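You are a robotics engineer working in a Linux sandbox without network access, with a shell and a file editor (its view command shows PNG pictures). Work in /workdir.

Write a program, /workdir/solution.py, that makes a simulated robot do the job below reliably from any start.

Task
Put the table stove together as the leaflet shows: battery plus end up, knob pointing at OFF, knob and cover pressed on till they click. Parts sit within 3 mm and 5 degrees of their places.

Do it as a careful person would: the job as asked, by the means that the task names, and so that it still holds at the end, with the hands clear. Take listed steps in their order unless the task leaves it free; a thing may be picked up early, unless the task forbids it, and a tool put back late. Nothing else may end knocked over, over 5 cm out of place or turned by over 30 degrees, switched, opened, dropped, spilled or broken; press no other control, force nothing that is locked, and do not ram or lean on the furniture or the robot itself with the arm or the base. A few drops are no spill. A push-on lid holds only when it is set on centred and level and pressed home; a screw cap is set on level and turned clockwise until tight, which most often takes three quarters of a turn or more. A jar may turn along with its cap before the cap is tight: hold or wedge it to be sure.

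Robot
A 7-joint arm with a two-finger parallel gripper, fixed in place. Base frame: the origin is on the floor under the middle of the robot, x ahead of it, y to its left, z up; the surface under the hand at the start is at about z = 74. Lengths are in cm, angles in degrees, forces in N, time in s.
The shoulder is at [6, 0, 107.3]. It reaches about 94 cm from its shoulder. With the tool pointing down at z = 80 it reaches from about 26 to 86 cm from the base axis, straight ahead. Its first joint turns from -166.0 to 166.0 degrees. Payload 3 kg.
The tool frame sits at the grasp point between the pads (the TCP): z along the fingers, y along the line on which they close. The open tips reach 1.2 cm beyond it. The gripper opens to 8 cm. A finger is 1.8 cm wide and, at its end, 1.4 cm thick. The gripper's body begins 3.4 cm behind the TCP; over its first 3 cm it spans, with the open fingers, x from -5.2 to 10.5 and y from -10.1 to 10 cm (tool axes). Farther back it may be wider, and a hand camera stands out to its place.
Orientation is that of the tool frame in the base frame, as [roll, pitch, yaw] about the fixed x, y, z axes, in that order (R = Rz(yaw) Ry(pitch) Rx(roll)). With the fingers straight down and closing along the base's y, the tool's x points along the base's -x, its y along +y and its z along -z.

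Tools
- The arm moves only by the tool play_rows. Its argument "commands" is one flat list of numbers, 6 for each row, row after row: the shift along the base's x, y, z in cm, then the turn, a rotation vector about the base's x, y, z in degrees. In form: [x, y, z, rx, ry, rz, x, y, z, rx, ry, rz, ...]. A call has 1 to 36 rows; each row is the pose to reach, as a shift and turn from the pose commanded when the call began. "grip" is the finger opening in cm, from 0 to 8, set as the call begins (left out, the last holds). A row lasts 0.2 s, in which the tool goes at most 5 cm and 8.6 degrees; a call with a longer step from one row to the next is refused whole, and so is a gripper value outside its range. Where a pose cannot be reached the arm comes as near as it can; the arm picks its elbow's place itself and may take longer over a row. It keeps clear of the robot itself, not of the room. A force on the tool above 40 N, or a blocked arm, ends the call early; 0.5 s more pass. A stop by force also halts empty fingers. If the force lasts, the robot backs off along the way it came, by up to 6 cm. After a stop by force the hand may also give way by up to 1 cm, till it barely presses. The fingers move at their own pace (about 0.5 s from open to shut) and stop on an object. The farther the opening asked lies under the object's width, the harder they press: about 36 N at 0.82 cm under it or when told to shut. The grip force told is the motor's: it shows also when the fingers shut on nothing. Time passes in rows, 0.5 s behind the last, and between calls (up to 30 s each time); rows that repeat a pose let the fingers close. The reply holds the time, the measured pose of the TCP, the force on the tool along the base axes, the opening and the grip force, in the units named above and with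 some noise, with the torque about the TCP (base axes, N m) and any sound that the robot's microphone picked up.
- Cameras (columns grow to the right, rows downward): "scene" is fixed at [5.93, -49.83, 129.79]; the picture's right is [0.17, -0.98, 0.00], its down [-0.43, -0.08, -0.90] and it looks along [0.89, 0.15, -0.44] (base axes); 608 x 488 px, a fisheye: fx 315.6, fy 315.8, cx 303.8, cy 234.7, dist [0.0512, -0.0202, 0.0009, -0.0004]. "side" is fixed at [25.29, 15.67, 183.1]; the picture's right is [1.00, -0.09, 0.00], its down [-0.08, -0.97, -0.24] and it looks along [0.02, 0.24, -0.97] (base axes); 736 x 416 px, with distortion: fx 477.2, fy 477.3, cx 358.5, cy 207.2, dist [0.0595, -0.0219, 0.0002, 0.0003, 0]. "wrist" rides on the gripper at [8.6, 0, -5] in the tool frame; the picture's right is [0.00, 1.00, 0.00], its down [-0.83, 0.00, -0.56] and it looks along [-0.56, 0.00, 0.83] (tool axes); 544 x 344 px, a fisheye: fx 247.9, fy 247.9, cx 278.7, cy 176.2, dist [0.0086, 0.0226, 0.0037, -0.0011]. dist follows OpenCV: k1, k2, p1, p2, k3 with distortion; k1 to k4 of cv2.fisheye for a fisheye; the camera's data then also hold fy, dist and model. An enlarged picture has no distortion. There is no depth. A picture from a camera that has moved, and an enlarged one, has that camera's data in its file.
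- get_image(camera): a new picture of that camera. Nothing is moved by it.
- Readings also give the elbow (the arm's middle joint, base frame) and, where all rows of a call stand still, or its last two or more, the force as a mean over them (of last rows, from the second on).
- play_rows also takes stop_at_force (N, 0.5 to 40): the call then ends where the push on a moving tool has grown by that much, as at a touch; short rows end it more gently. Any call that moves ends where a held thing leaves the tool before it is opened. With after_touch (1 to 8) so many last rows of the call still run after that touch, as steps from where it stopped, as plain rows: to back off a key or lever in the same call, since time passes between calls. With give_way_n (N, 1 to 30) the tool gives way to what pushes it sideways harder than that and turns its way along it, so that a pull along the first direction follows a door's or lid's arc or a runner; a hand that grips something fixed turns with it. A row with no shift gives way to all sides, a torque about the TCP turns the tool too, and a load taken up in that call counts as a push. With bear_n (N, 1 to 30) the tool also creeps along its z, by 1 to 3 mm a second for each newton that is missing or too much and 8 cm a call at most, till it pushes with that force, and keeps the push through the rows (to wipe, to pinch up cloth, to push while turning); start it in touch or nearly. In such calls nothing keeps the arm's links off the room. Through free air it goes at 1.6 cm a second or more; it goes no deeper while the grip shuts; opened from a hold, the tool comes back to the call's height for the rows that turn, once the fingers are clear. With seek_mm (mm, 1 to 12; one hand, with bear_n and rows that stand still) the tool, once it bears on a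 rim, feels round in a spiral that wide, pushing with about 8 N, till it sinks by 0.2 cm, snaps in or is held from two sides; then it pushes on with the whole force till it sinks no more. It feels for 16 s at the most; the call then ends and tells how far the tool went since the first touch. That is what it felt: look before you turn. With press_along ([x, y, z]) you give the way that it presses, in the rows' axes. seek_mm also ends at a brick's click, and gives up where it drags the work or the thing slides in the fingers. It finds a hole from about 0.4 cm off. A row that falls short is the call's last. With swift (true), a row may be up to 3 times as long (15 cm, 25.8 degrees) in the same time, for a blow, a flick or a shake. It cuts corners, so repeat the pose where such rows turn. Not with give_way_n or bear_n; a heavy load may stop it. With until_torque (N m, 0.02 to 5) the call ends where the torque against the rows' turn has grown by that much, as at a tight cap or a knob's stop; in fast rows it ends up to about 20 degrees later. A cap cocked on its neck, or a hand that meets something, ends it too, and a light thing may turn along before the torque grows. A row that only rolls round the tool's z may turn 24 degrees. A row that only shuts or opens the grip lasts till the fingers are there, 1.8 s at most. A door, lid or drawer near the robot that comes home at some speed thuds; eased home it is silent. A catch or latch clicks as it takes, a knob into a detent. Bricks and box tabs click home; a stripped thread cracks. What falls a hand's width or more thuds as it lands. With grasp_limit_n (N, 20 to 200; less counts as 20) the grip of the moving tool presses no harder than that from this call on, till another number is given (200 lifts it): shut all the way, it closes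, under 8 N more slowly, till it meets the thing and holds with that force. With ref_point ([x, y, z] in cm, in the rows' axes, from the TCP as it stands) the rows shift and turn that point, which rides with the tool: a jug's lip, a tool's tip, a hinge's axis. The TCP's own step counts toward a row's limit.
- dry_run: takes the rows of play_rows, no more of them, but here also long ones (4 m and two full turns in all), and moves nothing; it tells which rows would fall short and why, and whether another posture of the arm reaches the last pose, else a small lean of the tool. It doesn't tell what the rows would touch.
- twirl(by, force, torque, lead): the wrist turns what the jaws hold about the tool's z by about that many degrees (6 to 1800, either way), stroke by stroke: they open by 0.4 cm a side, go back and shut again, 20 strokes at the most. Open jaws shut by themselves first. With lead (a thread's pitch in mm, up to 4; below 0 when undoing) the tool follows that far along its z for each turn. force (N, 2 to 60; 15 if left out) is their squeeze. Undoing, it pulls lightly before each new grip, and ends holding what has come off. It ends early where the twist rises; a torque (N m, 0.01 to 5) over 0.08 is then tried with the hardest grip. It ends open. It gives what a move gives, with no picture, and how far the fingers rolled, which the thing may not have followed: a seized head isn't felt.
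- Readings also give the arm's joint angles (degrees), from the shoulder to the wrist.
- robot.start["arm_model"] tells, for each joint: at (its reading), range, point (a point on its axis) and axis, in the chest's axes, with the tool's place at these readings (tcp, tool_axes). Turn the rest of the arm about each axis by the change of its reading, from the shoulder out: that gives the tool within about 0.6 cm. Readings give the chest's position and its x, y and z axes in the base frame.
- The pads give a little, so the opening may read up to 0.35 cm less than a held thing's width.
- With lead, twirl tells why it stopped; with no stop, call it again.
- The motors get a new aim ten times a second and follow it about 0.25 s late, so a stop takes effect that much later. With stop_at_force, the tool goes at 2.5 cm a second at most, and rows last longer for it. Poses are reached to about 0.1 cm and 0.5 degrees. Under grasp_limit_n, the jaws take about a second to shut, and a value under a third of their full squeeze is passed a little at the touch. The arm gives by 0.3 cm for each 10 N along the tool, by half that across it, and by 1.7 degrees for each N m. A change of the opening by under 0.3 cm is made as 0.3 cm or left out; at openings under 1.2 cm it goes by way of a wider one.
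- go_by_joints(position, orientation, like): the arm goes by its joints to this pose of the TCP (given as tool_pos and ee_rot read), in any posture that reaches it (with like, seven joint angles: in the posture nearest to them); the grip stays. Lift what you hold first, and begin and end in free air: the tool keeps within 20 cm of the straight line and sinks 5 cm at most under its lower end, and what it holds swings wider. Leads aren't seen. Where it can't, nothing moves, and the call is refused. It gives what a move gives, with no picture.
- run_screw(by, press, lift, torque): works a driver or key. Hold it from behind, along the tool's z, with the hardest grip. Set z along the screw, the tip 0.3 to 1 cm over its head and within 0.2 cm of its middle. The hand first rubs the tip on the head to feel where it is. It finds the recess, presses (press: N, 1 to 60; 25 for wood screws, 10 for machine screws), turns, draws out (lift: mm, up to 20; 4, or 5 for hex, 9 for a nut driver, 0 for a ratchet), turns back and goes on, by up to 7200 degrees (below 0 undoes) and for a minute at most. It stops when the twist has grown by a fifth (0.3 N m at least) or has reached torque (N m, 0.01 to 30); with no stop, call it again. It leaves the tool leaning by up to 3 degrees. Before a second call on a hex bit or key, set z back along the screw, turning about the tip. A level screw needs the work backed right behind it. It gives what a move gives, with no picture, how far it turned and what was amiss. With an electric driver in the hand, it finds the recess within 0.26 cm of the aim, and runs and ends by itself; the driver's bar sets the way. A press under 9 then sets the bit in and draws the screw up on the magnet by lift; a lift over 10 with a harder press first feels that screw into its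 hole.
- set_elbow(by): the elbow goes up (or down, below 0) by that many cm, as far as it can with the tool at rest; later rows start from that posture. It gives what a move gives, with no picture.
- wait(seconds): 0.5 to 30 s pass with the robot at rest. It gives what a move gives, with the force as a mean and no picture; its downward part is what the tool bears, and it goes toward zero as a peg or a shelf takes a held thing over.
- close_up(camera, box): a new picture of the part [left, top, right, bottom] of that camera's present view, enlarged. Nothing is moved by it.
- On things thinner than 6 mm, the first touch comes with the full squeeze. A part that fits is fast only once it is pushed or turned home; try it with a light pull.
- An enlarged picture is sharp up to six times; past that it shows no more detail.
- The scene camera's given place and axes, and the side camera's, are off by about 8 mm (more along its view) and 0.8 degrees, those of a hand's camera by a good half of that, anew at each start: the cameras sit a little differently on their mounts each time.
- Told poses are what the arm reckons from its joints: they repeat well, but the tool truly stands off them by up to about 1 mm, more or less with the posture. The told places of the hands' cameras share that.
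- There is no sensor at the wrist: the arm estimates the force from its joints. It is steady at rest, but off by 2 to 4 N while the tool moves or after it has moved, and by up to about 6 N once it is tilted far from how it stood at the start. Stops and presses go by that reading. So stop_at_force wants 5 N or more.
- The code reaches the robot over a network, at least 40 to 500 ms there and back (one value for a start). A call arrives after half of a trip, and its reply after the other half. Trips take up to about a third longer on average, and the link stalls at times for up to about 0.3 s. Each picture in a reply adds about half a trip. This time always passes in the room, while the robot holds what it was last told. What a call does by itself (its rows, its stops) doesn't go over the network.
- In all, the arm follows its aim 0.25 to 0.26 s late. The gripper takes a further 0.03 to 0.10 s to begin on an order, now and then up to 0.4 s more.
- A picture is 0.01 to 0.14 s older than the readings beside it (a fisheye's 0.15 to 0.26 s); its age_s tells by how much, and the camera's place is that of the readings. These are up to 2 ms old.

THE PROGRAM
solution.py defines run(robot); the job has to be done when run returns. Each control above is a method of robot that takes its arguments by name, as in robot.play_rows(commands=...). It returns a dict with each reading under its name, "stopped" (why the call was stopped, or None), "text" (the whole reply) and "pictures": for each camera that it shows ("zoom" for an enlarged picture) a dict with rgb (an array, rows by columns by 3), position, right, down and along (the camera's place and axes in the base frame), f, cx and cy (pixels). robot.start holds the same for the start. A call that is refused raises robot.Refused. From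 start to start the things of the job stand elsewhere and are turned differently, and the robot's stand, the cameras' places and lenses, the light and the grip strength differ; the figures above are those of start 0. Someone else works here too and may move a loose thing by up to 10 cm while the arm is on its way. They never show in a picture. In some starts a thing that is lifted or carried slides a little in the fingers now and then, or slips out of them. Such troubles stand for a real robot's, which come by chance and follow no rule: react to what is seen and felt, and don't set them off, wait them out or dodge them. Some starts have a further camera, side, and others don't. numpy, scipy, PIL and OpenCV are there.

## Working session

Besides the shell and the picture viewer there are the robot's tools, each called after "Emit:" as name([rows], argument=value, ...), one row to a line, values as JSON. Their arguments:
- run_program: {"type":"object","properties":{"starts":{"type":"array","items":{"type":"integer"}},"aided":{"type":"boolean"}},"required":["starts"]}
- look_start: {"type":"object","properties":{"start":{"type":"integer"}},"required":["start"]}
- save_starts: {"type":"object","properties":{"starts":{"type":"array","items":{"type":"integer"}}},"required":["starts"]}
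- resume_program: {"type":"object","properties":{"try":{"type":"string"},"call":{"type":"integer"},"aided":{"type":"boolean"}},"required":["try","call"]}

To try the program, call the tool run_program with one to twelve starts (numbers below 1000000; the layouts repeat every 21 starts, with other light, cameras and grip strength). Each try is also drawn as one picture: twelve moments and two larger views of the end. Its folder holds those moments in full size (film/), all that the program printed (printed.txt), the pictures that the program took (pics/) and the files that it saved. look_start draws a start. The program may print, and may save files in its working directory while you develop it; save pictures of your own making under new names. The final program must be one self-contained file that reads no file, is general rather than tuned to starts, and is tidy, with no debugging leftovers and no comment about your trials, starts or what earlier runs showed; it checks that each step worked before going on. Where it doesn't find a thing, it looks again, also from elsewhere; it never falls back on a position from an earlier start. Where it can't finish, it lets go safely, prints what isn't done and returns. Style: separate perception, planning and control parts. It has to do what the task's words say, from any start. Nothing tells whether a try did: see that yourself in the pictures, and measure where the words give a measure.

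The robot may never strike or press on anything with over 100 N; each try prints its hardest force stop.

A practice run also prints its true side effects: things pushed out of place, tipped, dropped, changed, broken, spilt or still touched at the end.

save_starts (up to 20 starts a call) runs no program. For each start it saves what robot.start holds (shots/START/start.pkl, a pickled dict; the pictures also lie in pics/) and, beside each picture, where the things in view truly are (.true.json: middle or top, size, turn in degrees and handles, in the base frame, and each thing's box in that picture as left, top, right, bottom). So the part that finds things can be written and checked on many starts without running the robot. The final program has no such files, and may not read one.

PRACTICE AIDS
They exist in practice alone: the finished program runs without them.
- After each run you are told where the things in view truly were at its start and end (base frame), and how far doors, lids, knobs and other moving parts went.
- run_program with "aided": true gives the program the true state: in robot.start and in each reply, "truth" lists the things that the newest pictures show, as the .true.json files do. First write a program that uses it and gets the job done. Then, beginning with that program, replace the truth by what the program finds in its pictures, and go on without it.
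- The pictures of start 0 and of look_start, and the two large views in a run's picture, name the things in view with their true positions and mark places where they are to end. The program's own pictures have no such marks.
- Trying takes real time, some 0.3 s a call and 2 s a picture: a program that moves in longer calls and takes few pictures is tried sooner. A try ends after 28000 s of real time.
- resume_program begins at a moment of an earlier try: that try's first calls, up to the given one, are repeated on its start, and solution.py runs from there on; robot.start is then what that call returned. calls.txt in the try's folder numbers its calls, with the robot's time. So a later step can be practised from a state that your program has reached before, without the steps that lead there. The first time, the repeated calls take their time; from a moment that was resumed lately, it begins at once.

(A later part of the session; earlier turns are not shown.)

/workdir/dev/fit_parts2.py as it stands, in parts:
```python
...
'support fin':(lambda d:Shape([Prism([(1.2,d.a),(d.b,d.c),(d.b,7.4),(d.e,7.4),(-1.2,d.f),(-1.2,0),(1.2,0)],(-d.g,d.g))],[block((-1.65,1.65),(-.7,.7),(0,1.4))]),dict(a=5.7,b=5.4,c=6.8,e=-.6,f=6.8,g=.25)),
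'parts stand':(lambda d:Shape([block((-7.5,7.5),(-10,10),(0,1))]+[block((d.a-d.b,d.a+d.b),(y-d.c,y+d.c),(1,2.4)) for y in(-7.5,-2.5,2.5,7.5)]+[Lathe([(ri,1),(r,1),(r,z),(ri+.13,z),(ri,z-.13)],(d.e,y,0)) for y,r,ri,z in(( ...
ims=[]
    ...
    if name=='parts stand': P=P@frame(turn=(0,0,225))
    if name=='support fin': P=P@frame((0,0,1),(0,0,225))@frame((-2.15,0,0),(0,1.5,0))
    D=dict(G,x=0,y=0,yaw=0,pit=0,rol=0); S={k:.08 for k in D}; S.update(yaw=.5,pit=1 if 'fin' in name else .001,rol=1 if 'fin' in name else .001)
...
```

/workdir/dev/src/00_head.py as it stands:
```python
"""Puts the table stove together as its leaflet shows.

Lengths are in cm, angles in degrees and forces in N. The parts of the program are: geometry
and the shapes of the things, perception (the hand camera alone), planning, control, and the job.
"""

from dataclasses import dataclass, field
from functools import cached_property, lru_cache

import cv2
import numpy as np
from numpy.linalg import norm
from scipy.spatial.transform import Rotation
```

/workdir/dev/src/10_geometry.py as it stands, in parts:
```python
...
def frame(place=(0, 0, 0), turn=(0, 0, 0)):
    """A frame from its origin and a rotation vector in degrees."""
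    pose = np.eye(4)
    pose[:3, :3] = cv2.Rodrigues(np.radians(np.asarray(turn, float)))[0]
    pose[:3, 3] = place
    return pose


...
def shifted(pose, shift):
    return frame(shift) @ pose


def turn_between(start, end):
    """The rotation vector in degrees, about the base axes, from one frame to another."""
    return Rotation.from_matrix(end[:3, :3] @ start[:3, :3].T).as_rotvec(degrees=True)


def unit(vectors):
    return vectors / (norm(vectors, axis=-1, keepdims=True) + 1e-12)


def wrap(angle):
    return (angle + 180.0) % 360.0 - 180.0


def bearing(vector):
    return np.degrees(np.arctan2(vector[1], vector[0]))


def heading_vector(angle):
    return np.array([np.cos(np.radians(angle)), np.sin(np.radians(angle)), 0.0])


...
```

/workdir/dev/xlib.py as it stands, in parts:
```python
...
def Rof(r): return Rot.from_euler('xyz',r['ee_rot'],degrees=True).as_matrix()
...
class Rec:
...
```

View /workdir/tmp/a.png

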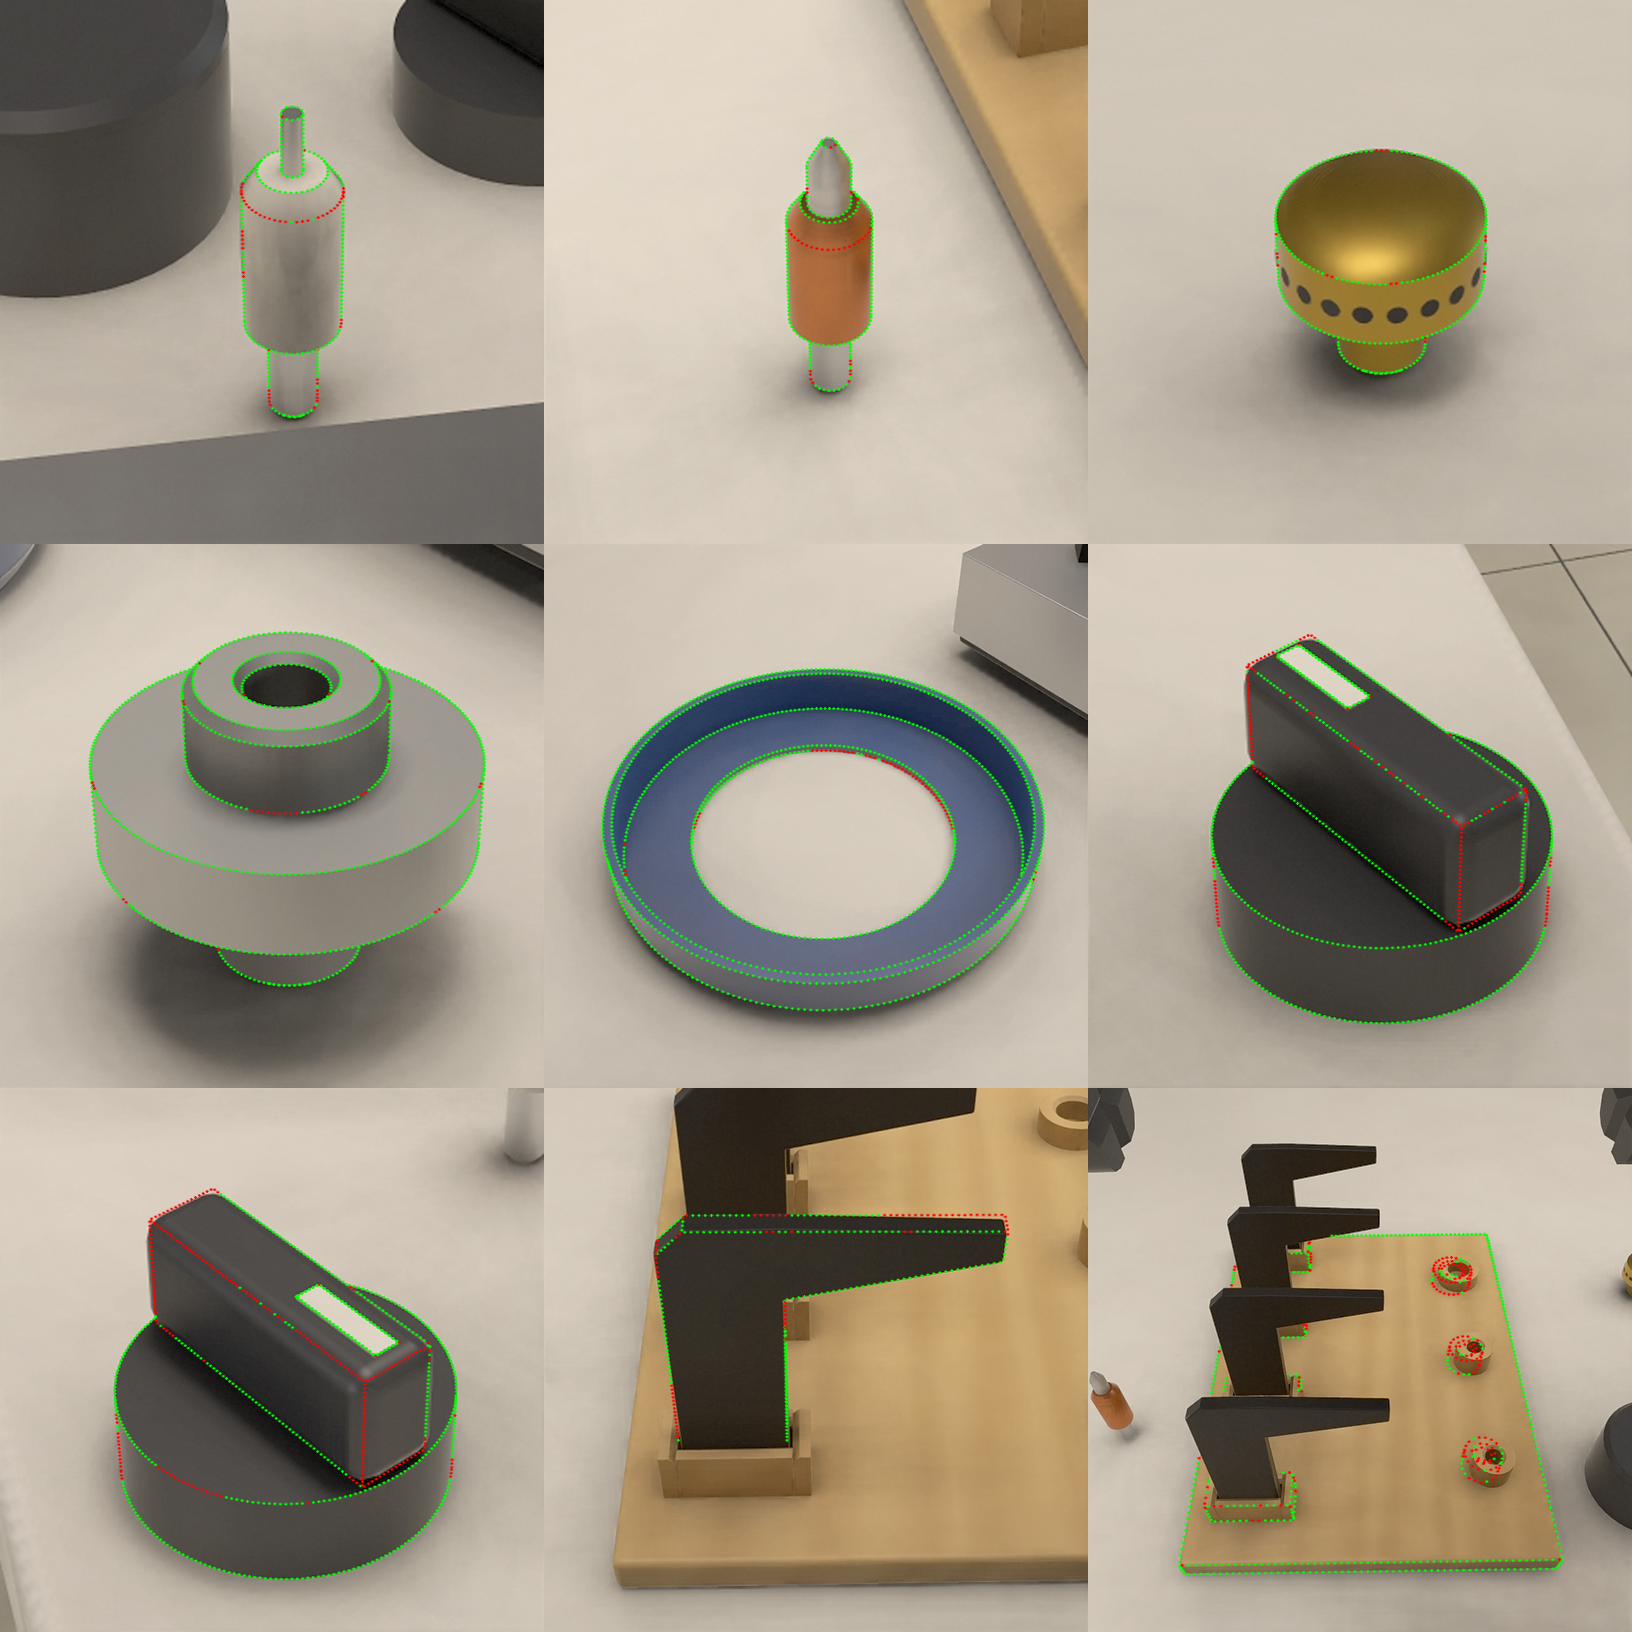

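View /workdir/tmp/b.png

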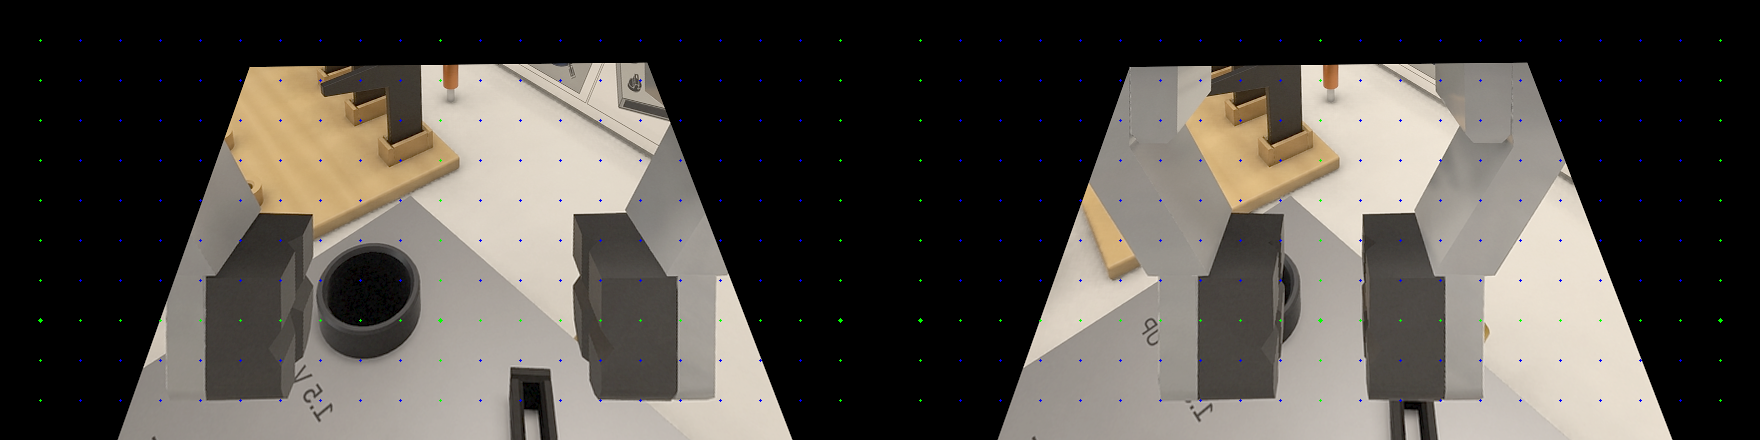

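```bash
cd /workdir; sed -i 's/frame((-2.15,0,0),(0,1.5,0))/frame((-2.2,0,0),(0,2.2,0))/; s/e=4.5,f=5.5,g=.8,h=1.0,z=2.1,w=1.9/e=5.3,f=6.0,g=.85,h=1.05,z=2.1,w=1.8/' dev/fit_parts2.py; python3 dev/fit_parts2.py 'support fin' 'parts stand'
cat > dev/src/50_kinematics.py <<'E'
# ======================================================================================
# Planning, part 1: what the arm can reach
# ======================================================================================


def tool_pose(place, heading, pitch=0.0):
    """Fingers down with the camera looking towards heading; a pitch below 0 raises the camera."""
    return frame(place, Z * (heading + 180)) @ frame(turn=Y * pitch) @ frame(turn=X * 180)


def heading_of(tools):
    return np.degrees(np.arctan2(-tools[..., 0, 1], tools[..., 1, 1]))


class Kinematics:
    """The arm's joints, with the elbow kept up."""

    def __init__(self, start):
        model, chest = start["arm_model"], np.array(start["chest position"])
        self.zero = np.array(model["at"])
        self.limits = np.array(model["range"]).T
        self.points = np.array(model["point"]) + chest
        self.axes = unit(np.array(model["axis"]))
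        self.tool = frame(np.array(model["tcp"]) + chest)
        self.tool[:3, :3] = Rotation.from_matrix(np.array(model["tool_axes"]).T).as_matrix()
        self.shoulder = self.points[0]

    def azimuth(self, places):
        return bearing((np.asarray(places) - self.shoulder).T)

    def radius(self, places):
        return norm((np.asarray(places) - self.shoulder)[..., :2], axis=-1)

    def place(self, azimuth, radius, height):
        return self.shoulder * (1, 1, 0) + heading_vector(azimuth) * radius + Z * height

    def roll(self, tools):
        """About what the last joint reads at these tool poses."""
        middle = self.limits[:, 6].mean()
        return middle + wrap(self.azimuth(tools[..., :3, 3]) - heading_of(tools) - middle)

    def forward(self, joints):
        """Tool poses, joint axes and joint places for rows of joint angles."""
        chain = np.tile(np.eye(4), (len(joints), 1, 1))
        axes, points = [], []
        for axis, point, turns in zip(self.axes, self.points, (joints - self.zero).T):
            axes.append(chain[:, :3, :3] @ axis)
            points.append(chain[:, :3, :3] @ point + chain[:, :3, 3])
            link = np.tile(np.eye(4), (len(joints), 1, 1))
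            link[:, :3, :3] = Rotation.from_rotvec(turns[:, None] * axis, degrees=True).as_matrix()
            link[:, :3, 3] = point - link[:, :3, :3] @ point
            chain = chain @ link
        return chain @ self.tool, np.stack(axes, 1), np.stack(points, 1)

    def solve(self, tools):
        """Joint angles for a stack of tool poses, and their room to the limits (below 0: no way)."""
        tools = np.asarray(tools)
        far = (self.radius(tools[:, :3, 3]) - 50) / 30
        joints = np.array([0, 15, 0, 125, 0, 40, 0]) + far[:, None] * (0, 35, 0, -55, 0, 15, 0)
        joints[:, 0], joints[:, 6] = self.azimuth(tools[:, :3, 3]), self.roll(tools)
        ease = np.array([1, 1, 0.15, 1, 1, 1, 1])
        for damping in np.geomspace(0.1, 1e-4, 16):
            reached, axes, points = self.forward(joints)
            twist = Rotation.from_matrix(tools[:, :3, :3] @ reached[:, :3, :3].transpose(0, 2, 1))
            miss = np.hstack([(tools[:, :3, 3] - reached[:, :3, 3]) / 30, twist.as_rotvec()])
            effect = np.dstack([np.cross(axes, reached[:, None, :3, 3] - points) / 30, axes]) * ease[:, None]
            gram = effect.transpose(0, 2, 1) @ effect + damping * np.eye(6)
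            step = (effect @ np.linalg.solve(gram, miss[..., None]))[..., 0] * ease
            joints = np.clip(joints + np.degrees(step).clip(-30, 30), *self.limits)
        room = np.minimum(joints - self.limits[0] - (0, 0, 0, 14, 0, 0, 0), self.limits[1] - joints).min(1)
        return joints, np.where(norm(miss, axis=1) < 0.004, room, -1.0)


E
cat dev/src/00_head.py dev/src/10_geometry.py dev/src/50_kinematics.py dev/xlib.py > solution.py; cat >> solution.py <<'E'
def meas(r):
    T=np.eye(4); T[:3,:3]=Rof(r); T[:3,3]=r['tool_pos']; return T
def run(robot):
    robot=Rec(robot); K=Kinematics(robot.start)
    cmd=tool_pose(K.place(45,45,105),45); q=K.solve([cmd])[0][0]
    robot.go_by_joints(position=cmd[:3,3].tolist(),orientation=Rot.from_matrix(cmd[:3,:3]).as_euler('xyz',degrees=True).tolist(),like=q.tolist())
    def err(tag,r): print(tag,r['t'],(meas(r)[:3,3]-cmd[:3,3]).round(2),turn_between(cmd,meas(r)).round(1),r['force'])
    def go(T,step=4,hold=0):
        nonlocal cmd
        d=T[:3,3]-cmd[:3,3]; w=turn_between(cmd,T); n=int(max(norm(d)/step,norm(w)/8))+1
        r=robot.play_rows(commands=np.concatenate([np.r_[d,w]*k/n for k in list(range(1,n+1))+[n]*hold]).tolist()); cmd=T; err('go',r); return r
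    for az,rad,z,hd,p in [(20,45,100,20,0),(20,45,96,20,0),(20,45,100,20,0),(60,60,100,150,0),(60,60,95,150,0),(75,83,100,245,-30),(75,83,95,245,-30),(45,40,100,130,-30),(45,40,100,45,0),(30,35,95,-60,10),(45,45,105,45,0)]:
        T=tool_pose(K.place(az,rad,z),hd,p); r=go(T,4 if norm(T[:3,3]-cmd[:3,3])>6 else .6); print(r['joint angles'],K.solve([T])[0].round())
        for k in range(2): err('  wait',robot.wait(seconds=0.5))
    for d in ([.05,0,0],[.05,0,0],[0,.05,0],[0,.05,0],[0,-.05,0],[0,-.05,0],[-.1,0,0],[0,0,-.1]): go(shifted(cmd,d),hold=2)
    for box in ([118,16,438,336],[195,0,362,165],[195,148,362,315],[0,0,544,344],[130,240,430,344],[100,260,200,344],[270,170,274,174]):
        t=time.time(); p=robot.close_up(camera='wrist',box=box)['pictures']['zoom']; print(box,p['f'],p['cx'],p['cy'],p['rgb'].shape,time.time()-t)
    print(robot.dry_run(commands=[50,30,0,0,0,0,0,0,0,0,0,170]))
E
```

```text
12 1112 1.2167735652225469 0.9460431654676259
6 1119 0.9337701854106163 0.9302949061662198
6 1119 0.7271690324807047 0.9553172475424486
3 1127 0.5457861238594411 0.8686779059449867
3 1112 0.5511603471788519 0.8785971223021583
support fin {'a': 5.696, 'b': 5.358, 'c': 6.667, 'e': -0.665, 'f': 6.832, 'g': 0.244, 'x': 0.063, 'y': 0.021, 'yaw': 0.203, 'pit': -1.333, 'rol': 0.057}
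12 2512 1.1714301657567776 0.9470541401273885
6 2506 0.8063262920646255 0.921388667198723
6 2506 0.622091489446927 0.9229848363926576
3 2558 0.4589158591136188 0.8913213448006255
3 2548 0.4601925384041295 0.8932496075353218
parts stand {'a': -4.815, 'b': 1.681, 'c': 0.711, 'e': 5.226, 'f': 6.022, 'g': 0.876, 'h': 1.106, 'z': 2.26, 'w': 1.853, 'x': 0.033, 'y': -0.022, 'yaw': 0.287, 'pit': -0.0, 'rol': -0.0}
```

Emit:
run_program(starts=[1])

```text
start 1: the program ran to its end; ended at 68 s after 50 calls; force stops 0; side effects: none; picture: runs/009_start1/film.png
truly, at the start (base frame, cm): table stove middle [48.5, 54.1, 77.5], turned -46.0 degrees; igniter middle [70.2, 49.9, 76.2], turned 173.0 degrees; flame probe middle [73.6, 17.7, 76.4], turned 160.0 degrees; burner head middle [40.2, 37.6, 76.3], turned 137.0 degrees; flame ring middle [16.0, 85.2, 74.7], turned -103.0 degrees; centre cap middle [51.1, 28.5, 75.2], turned 14.0 degrees; drip pan middle [25.4, 73.8, 75.0], turned -126.0 degrees; support fin middle [68.3, 41.5, 78.7], turned 44.0 degrees; support fin middle [71.8, 37.9, 78.7], turned 44.0 degrees; support fin middle [75.2, 34.3, 78.7], turned 44.0 degrees; support fin middle [78.7, 30.7, 78.7], turned 44.0 degrees; battery middle [8.1, 65.5, 77.1], turned -64.0 degrees; battery cover middle [64.7, 13.3, 75.4], turned 84.0 degrees; stove knob middle [54.1, 23.3, 75.4], turned -61.0 degrees
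truly, at the end (base frame, cm): table stove middle [48.5, 54.1, 77.5], turned -46.0 degrees; igniter middle [70.2, 49.9, 76.2], turned 173.0 degrees; flame probe middle [73.6, 17.7, 76.4], turned 160.0 degrees; burner head middle [40.2, 37.6, 76.3], turned 137.0 degrees; flame ring middle [16.0, 85.2, 74.7], turned -103.0 degrees; centre cap middle [51.1, 28.5, 75.2], turned 14.0 degrees; drip pan middle [25.4, 73.8, 75.0], turned -126.0 degrees; support fin middle [68.3, 41.5, 78.7], turned 44.0 degrees; support fin middle [71.8, 37.9, 78.7], turned 44.0 degrees; support fin middle [75.2, 34.3, 78.7], turned 44.0 degrees; support fin middle [78.7, 30.7, 78.7], turned 44.0 degrees; battery middle [8.1, 65.5, 77.1], turned -64.0 degrees; battery cover middle [64.7, 13.3, 75.4], turned 84.0 degrees; stove knob middle [54.1, 23.3, 75.4], turned -61.0 degrees
]
  wait 35.1 [-0.02  0.02  0.  ] [ 0.1 -0.2  0. ] [2.0, -0.4, 2.5]
go 38.7 [-0.04 -0.11  0.03] [ 0.3 -0.1 -0.2] [1.4, -0.9, 2.5]
[67.1, -15.3, -10.8, 146.6, -35.8, 62.9, -52.2] [[ 56. -15.   0. 147. -33.  62. -54.]]
  wait 39.8 [-0.01 -0.    0.02] [-0.1 -0.1 -0.1] [1.3, -0.6, 0.8]
  wait 40.9 [-0.01 -0.    0.02] [-0.1 -0.1 -0.1] [1.4, -0.7, 0.7]
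go 43.9 [ 0.02 -0.04  0.06] [ 0.1  0.1 -0.4] [0.6, 0.6, 1.3]
[58.9, -20.8, -14.2, 151.2, -6.5, 49.1, 5.3] [[ 45. -20.  -0. 151.   0.  49.   0.]]
  wait 45.0 [ 0.01 -0.02  0.02] [-0.1  0.1 -0.2] [0.4, 0.9, 2.0]
  wait 46.1 [ 0.01 -0.02  0.02] [-0.  -0.  -0.2] [0.4, 1.0, 2.2]
go 49.5 [-0.   -0.01  0.01] [-0.  -0.1 -0.2] [1.6, 0.3, 0.8]
[29.8, -23.0, 3.6, 162.5, -13.1, 41.7, 103.3] [[ 33. -23.   0. 162. -15.  42. 104.]]
  wait 50.6 [ 0.01 -0.02  0.02] [-0.   0.  -0.2] [1.9, 0.9, 1.5]
  wait 51.7 [ 0.01 -0.02  0.02] [-0.   0.  -0.2] [1.9, 1.0, 1.4]
go 55.0 [-0.02 -0.05  0.02] [ 0.  -0.1  0.2] [-0.1, 0.7, 1.2]
[55.9, -15.7, -10.5, 138.8, -3.5, 56.6, 2.5] [[ 45. -15.  -0. 139.   0.  57.   0.]]
  wait 56.1 [ 0.   -0.02  0.01] [-0.  -0.1 -0. ] [-0.1, 1.3, 1.2]
  wait 57.2 [ 0.   -0.02  0.  ] [-0.  -0.1 -0. ] [-0.1, 1.4, 1.1]
go 58.4 [-0.06 -0.02  0.  ] [-0.  -0.1 -0. ] [-0.2, 1.4, 1.2]
go 59.6 [-0.02  0.05 -0.03] [-0.  -0.1 -0. ] [-0.2, 0.5, 0.8]
go 60.8 [-0.02  0.01 -0.02] [-0.  -0.1 -0. ] [-0.2, 0.7, 0.7]
go 62.0 [-0.02 -0.05 -0.02] [-0.  -0.1 -0. ] [-0.3, 0.6, 0.8]
go 63.2 [-0.02  0.   -0.02] [-0.  -0.1 -0. ] [-0.3, 0.6, 0.8]
go 64.4 [-0.02  0.05 -0.02] [-0.  -0.1 -0. ] [-0.2, 0.7, 0.8]
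go 65.6 [-0.02  0.01  0.02] [-0.  -0.1 -0. ] [0.7, 0.4, 1.5]
go 66.8 [ 0.02  0.02 -0.01] [-0.  -0.1 -0. ] [1.1, 0.6, 1.6]
[118, 16, 438, 336] 309.4 273.4 272.3 (544, 544, 3) 0.6369163990020752
[195, 0, 362, 165] 646.8 272.5 572.9 (544, 544, 3) 0.5450446605682373
[195, 148, 362, 315] 696.6 272.5 87.0 (544, 544, 3) 0.5036022663116455
[0, 0, 544, 344] 126.8 271.8 271.8 (544, 544, 3) 0.6083691120147705
[130, 240, 430, 344] 331.9 268.7 75.6 (544, 544, 3) 0.5203578472137451
[100, 260, 200, 344] 775.5 808.6 -248.6 (544, 544, 3) 0.511568546295166
[270, 170, 274, 174] 2029.4 301.6 281.1 (544, 544, 3) 0.5167388916015625
{'stopped': None, 'text': 'would fall short: row 1, 2 (row 1: the arm is stretched; short by 24.4 cm and 0.0 degrees; another posture of the arm reaches the last pose)', 'would fall short': 'row 1, 2 (row 1: the arm is stretched; short by 24.4 cm and 0.0 degrees; another posture of the arm reaches the last pose)', 'pictures': {}}
```

```bash
cd /workdir; head -n 42 runs/009*/printed.txt
```

```text
go 3.8 [ 0.06 -0.03 -0.03] [0.  0.  0.1] [0.7, 0.1, 0.2]
[29.8, -11.3, -9.8, 142.6, -2.5, 48.5, 1.7] [[ 20. -11.  -0. 143.   0.  49.   0.]]
  wait 4.8 [ 0.05 -0.04 -0.02] [0.  0.  0.1] [0.4, -0.1, 0.0]
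  wait 6.0 [ 0.06 -0.04 -0.02] [0.  0.  0.1] [0.3, -0.2, 0.0]
go 8.0 [-0.05 -0.06 -0.02] [0.  0.  0.1] [2.0, 0.5, 1.1]
[29.7, -7.2, -9.8, 145.0, -1.8, 42.1, 1.2] [[ 20.  -7.  -0. 145.   0.  42.   0.]]
  wait 9.1 [ 0.01  0.02 -0.03] [0.  0.  0.1] [1.4, -0.5, 1.4]
  wait 10.2 [ 0.01  0.02 -0.03] [0.  0.  0.1] [1.4, -0.6, 1.3]
go 12.1 [-0.01  0.04  0.05] [ 0.  -0.1  0.1] [0.5, 0.3, -0.2]
[29.4, -11.5, -9.3, 142.7, -2.4, 48.6, 1.8] [[ 20. -11.  -0. 143.   0.  49.   0.]]
  wait 13.2 [-0.02  0.03  0.02] [0.  0.  0.1] [0.5, 0.3, -0.1]
  wait 14.3 [-0.01  0.04  0.02] [0.  0.  0.1] [0.5, 0.4, -0.2]
go 18.3 [0.04 0.01 0.02] [-0.   0.1  0. ] [0.5, -0.4, 1.2]
[54.0, 13.1, 6.3, 112.3, -1.6, 54.8, -89.0] [[ 60.  13.  -0. 112.   0.  55. -90.]]
  wait 19.4 [-0.01  0.01 -0.02] [ 0.   0.2 -0.2] [0.4, 0.5, 1.6]
  wait 20.5 [-0.01  0.02 -0.02] [ 0.   0.2 -0.2] [0.4, 0.5, 1.6]
go 22.9 [ 0.01  0.04 -0.01] [ 0.   0.2 -0.2] [0.1, -0.1, 2.1]
[53.6, 17.1, 6.6, 114.8, -2.4, 48.3, -88.3] [[ 60.  17.  -0. 115.   0.  48. -90.]]
  wait 24.1 [0.01 0.04 0.  ] [ 0.   0.2 -0.2] [0.1, -0.1, 2.0]
  wait 25.1 [-0.    0.04  0.  ] [ 0.   0.2 -0.2] [0.1, -0.2, 2.0]
go 28.3 [ 0.03  0.03 -0.02] [-0.  -0.3  0.2] [0.1, 0.4, 2.3]
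[61.3, 44.8, 19.5, 74.6, -30.6, 35.2, -152.5] [[  76.   43.   -0.   76.   -9.   32. -163.]]
  wait 29.4 [ 0.05 -0.   -0.03] [ 0.1 -0.2  0. ] [0.0, -0.1, 2.5]
  wait 30.5 [ 0.05 -0.   -0.03] [ 0.1 -0.2  0. ] [-0.1, -0.1, 2.4]
go 32.9 [-0.03  0.03 -0.02] [ 0.1 -0.2  0. ] [2.0, -0.3, 2.7]
[62.1, 48.4, 17.8, 75.6, -32.9, 30.5, -149.8] [[  75.   47.   -0.   77.  -11.   27. -161.]]
  wait 34.0 [-0.02  0.02  0.01] [ 0.1 -0.2  0. ] [2.1, -0.3, 2.7]
  wait 35.1 [-0.02  0.02  0.  ] [ 0.1 -0.2  0. ] [2.0, -0.4, 2.5]
go 38.7 [-0.04 -0.11  0.03] [ 0.3 -0.1 -0.2] [1.4, -0.9, 2.5]
[67.1, -15.3, -10.8, 146.6, -35.8, 62.9, -52.2] [[ 56. -15.   0. 147. -33.  62. -54.]]
  wait 39.8 [-0.01 -0.    0.02] [-0.1 -0.1 -0.1] [1.3, -0.6, 0.8]
  wait 40.9 [-0.01 -0.    0.02] [-0.1 -0.1 -0.1] [1.4, -0.7, 0.7]
go 43.9 [ 0.02 -0.04  0.06] [ 0.1  0.1 -0.4] [0.6, 0.6, 1.3]
[58.9, -20.8, -14.2, 151.2, -6.5, 49.1, 5.3] [[ 45. -20.  -0. 151.   0.  49.   0.]]
  wait 45.0 [ 0.01 -0.02  0.02] [-0.1  0.1 -0.2] [0.4, 0.9, 2.0]
  wait 46.1 [ 0.01 -0.02  0.02] [-0.  -0.  -0.2] [0.4, 1.0, 2.2]
go 49.5 [-0.   -0.01  0.01] [-0.  -0.1 -0.2] [1.6, 0.3, 0.8]
[29.8, -23.0, 3.6, 162.5, -13.1, 41.7, 103.3] [[ 33. -23.   0. 162. -15.  42. 104.]]
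  wait 50.6 [ 0.01 -0.02  0.02] [-0.   0.  -0.2] [1.9, 0.9, 1.5]
  wait 51.7 [ 0.01 -0.02  0.02] [-0.   0.  -0.2] [1.9, 1.0, 1.4]
go 55.0 [-0.02 -0.05  0.02] [ 0.  -0.1  0.2] [-0.1, 0.7, 1.2]
[55.9, -15.7, -10.5, 138.8, -3.5, 56.6, 2.5] [[ 45. -15.  -0. 139.   0.  57.   0.]]
```

```bash
cd /workdir && ls -R dev | head -50 && cat dev/src/00_head.py dev/src/10_geometry.py
```

```text
dev:
fit_parts.py
fit_parts2.py
fit_stove.py
fitlib.py
mont.py
src
t.py
util.py
xlib.py

dev/src:
00_head.py
10_geometry.py
30_vision.py
50_kinematics.py
"""Puts the table stove together as its leaflet shows.

Lengths are in cm, angles in degrees and forces in N. The parts of the program are: geometry
and the shapes of the things, perception (the hand camera alone), planning, control, and the job.
"""

from dataclasses import dataclass, field
from functools import cached_property, lru_cache

import cv2
import numpy as np
from numpy.linalg import norm
from scipy.spatial.transform import Rotation


# ======================================================================================
# Geometry: frames (4 x 4 matrices) and solids
# ======================================================================================

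X, Y, Z = np.eye(3)


def frame(place=(0, 0, 0), turn=(0, 0, 0)):
    """A frame from its origin and a rotation vector in degrees."""
    pose = np.eye(4)
    pose[:3, :3] = cv2.Rodrigues(np.radians(np.asarray(turn, float)))[0]
    pose[:3, 3] = place
    return pose


def inverse(pose):
    back = np.eye(4)
    back[:3, :3] = pose[:3, :3].T
    back[:3, 3] = -pose[:3, :3].T @ pose[:3, 3]
    return back


def apply(pose, points):
    return np.asarray(points, float) @ pose[:3, :3].T + pose[:3, 3]


def shifted(pose, shift):
    return frame(shift) @ pose


def turn_between(start, end):
    """The rotation vector in degrees, about the base axes, from one frame to another."""
    return Rotation.from_matrix(end[:3, :3] @ start[:3, :3].T).as_rotvec(degrees=True)


def unit(vectors):
    return vectors / (norm(vectors, axis=-1, keepdims=True) + 1e-12)


def wrap(angle):
    return (angle + 180.0) % 360.0 - 180.0


def bearing(vector):
    return np.degrees(np.arctan2(vector[1], vector[0]))


def heading_vector(angle):
    return np.array([np.cos(np.radians(angle)), np.sin(np.radians(angle)), 0.0])


def lean_of(pose):
    """The angle between a frame's z axis and the vertical."""
    return np.degrees(np.arccos(np.clip(pose[2, 2], -1, 1)))


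def spaced(start, end, step):
    """Points spread evenly over a segment, leaving out its ends."""
    count = max(1, int(round(norm(end - start) / step)))
    return start + (np.arange(count)[:, None] + 0.5) / count * (end - start)


def lattice(*axes):
    return np.stack(np.meshgrid(*axes, indexing="ij"), -1).reshape(-1, len(axes))


def span(reach, step):
    """Values from -reach to reach that include zero."""
    count = int(np.ceil(reach / step - 1e-9))
    return np.arange(-count, count + 1) * step


def circle(radius, height, step):
    angles = np.linspace(0, 2 * np.pi, max(6, int(2 * np.pi * radius / step)), endpoint=False)
    radial = np.stack([np.cos(angles), np.sin(angles), 0 * angles], 1)
    return radial * radius + Z * height, radial


class Lathe:
    """A solid of revolution, given by its counter-clockwise (radius, height) outline."""

    def __init__(self, outline, at=(0, 0, 0)):
        self.corners = np.array(outline, float)
        self.at = np.array(at, float)
        self.sides = np.roll(self.corners, -1, 0) - self.corners
        self.normals = unit(self.sides[:, ::-1] * (1, -1))

    def edges(self, eye, step):
        """Points and tangents on the creases and on the silhouette, as seen from eye."""
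        eye = eye - self.at
        points, tangents = [], []
        for i, (radius, height) in enumerate(self.corners):
            before, after = self.normals[i - 1], self.normals[i]
            if radius == 0:
                continue
            ring, radial = circle(radius, height, step)
            if before @ after > 0.88:
                sight = np.stack([((eye - ring) * radial).sum(1), eye[2] - ring[:, 2]], 1)
                rim = (sight @ before) * (sight @ after) < 0
                ring, radial = ring[rim], radial[rim]
            points.append(ring)
            tangents.append(radial[:, [1, 0, 2]] * (-1, 1, 0))
            needed = after @ (radius, height - eye[2])
            offered = after[0] * norm(eye[:2])
            if abs(needed) < abs(offered):
                for sign in (-1, 1):
                    out = heading_vector(bearing(eye) + sign * np.degrees(np.arccos(needed / offered)))
                    start = out * radius + Z * height
                    along = out * self.sides[i, 0] + Z * self.sides[i, 1]
                    points.append(spaced(start, start + along, step))
                    tangents.append(np.tile(unit(along), (len(points[-1]), 1)))
        return np.vstack(points) + self.at, np.vstack(tangents)

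    def hides(self, points, eye):
        """Which of the points this solid hides from eye."""
        start, ray = points - self.at, unit(eye - points)
        (x, y, z), (dx, dy, dz) = start.T[:, :, None], ray.T[:, :, None]
        across, up = self.normals.T
        rest = (self.normals * self.corners).sum(1) - up * z
        a = across ** 2 * (dx * dx + dy * dy) - (up * dz) ** 2 + 1e-12
        b = across ** 2 * (x * dx + y * dy) + rest * up * dz
        square = b * b - a * (across ** 2 * (x * x + y * y) - rest ** 2)
        hidden = np.zeros(len(points), bool)
        for sign in (-1, 1):
            way = (sign * np.sqrt(np.maximum(square, 0)) - b) / a
            dr = np.hypot(x + way * dx, y + way * dy) - self.corners[:, 0]
            dh = z + way * dz - self.corners[:, 1]
            share = (dr * self.sides[:, 0] + dh * self.sides[:, 1]) / (self.sides ** 2).sum(1)
            on_face = (abs(dr * across + dh * up) < 1e-4) & (share >= 0) & (share <= 1)
            hidden |= (on_face & (way > 0.02)).any(1)
        return hidden

    def skin(self, step):
        rings = [self.corners] + [spaced(c, c + s, step) for c, s in zip(self.corners, self.sides)
                                  if norm(s) > step]
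        return np.vstack([circle(r, h, step)[0] for r, h in np.vstack(rings) if r > 0]) + self.at


class Prism:
    """An (x, z) outline, star-shaped about its first corner, extruded over a range of y."""

    def __init__(self, outline, depth, pose=np.eye(4)):
        count = len(outline)
        self.corners = apply(pose, [(x, y, z) for y in depth for x, z in outline])
        self.lines, faces = [], []
        for i in range(count):
            j = (i + 1) % count
            self.lines += [(i, j), (i + count, j + count), (i, i + count)]
            faces += [(i, j, j + count), (i, j + count, i + count)]
            if 0 < i < count - 1:
                faces += [(0, i, j), (count, i + count, j + count)]
        self.faces = self.corners[np.array(faces)]

    def edges(self, eye, step):
        ends = self.corners[np.array(self.lines)]
        points = [spaced(a, b, step) for a, b in ends]
        return np.vstack(points), np.repeat(unit(ends[:, 1] - ends[:, 0]), [len(p) for p in points], 0)

    def hides(self, points, eye):
        faces = self.faces - eye
        shares = (points - eye) @ np.linalg.inv(faces[abs(np.linalg.det(faces)) > 1e-9])
        behind = (shares.sum(2) - 1) * norm(points - eye, axis=1) > 0.02
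        return (behind & (shares.min(2) >= 0)).any(0)

    def skin(self, step):
        points = [self.corners, self.edges(None, step)[0]]
        for a, b, c in self.faces:
            for start in spaced(a, b, step):
                points.append(spaced(start, start + (c - b) * norm(start - a) / norm(b - a), step))
        return np.vstack(points)


def block(x, y, z, pose=np.eye(4)):
    return Prism([(x[0], z[0]), (x[1], z[0]), (x[1], z[1]), (x[0], z[1])], y, pose)


class Shape:
    """Some solids in a common frame; those listed as plain hide things but show no edges."""

    def __init__(self, solids, plain=()):
        self.solids, self.plain = list(solids), list(plain)

    def hides(self, points, eye):
        hidden = np.zeros(len(points), bool)
        for solid in self.solids + self.plain:
            hidden[~hidden] = solid.hides(points[~hidden], eye)
        return hidden

    def edges(self, eye, step):
        return [np.vstack(part) for part in zip(*(solid.edges(eye, step) for solid in self.solids))]

    @lru_cache(maxsize=None)
    def skin(self, step):
        return np.vstack([solid.skin(step) for solid in self.solids + self.plain])
```

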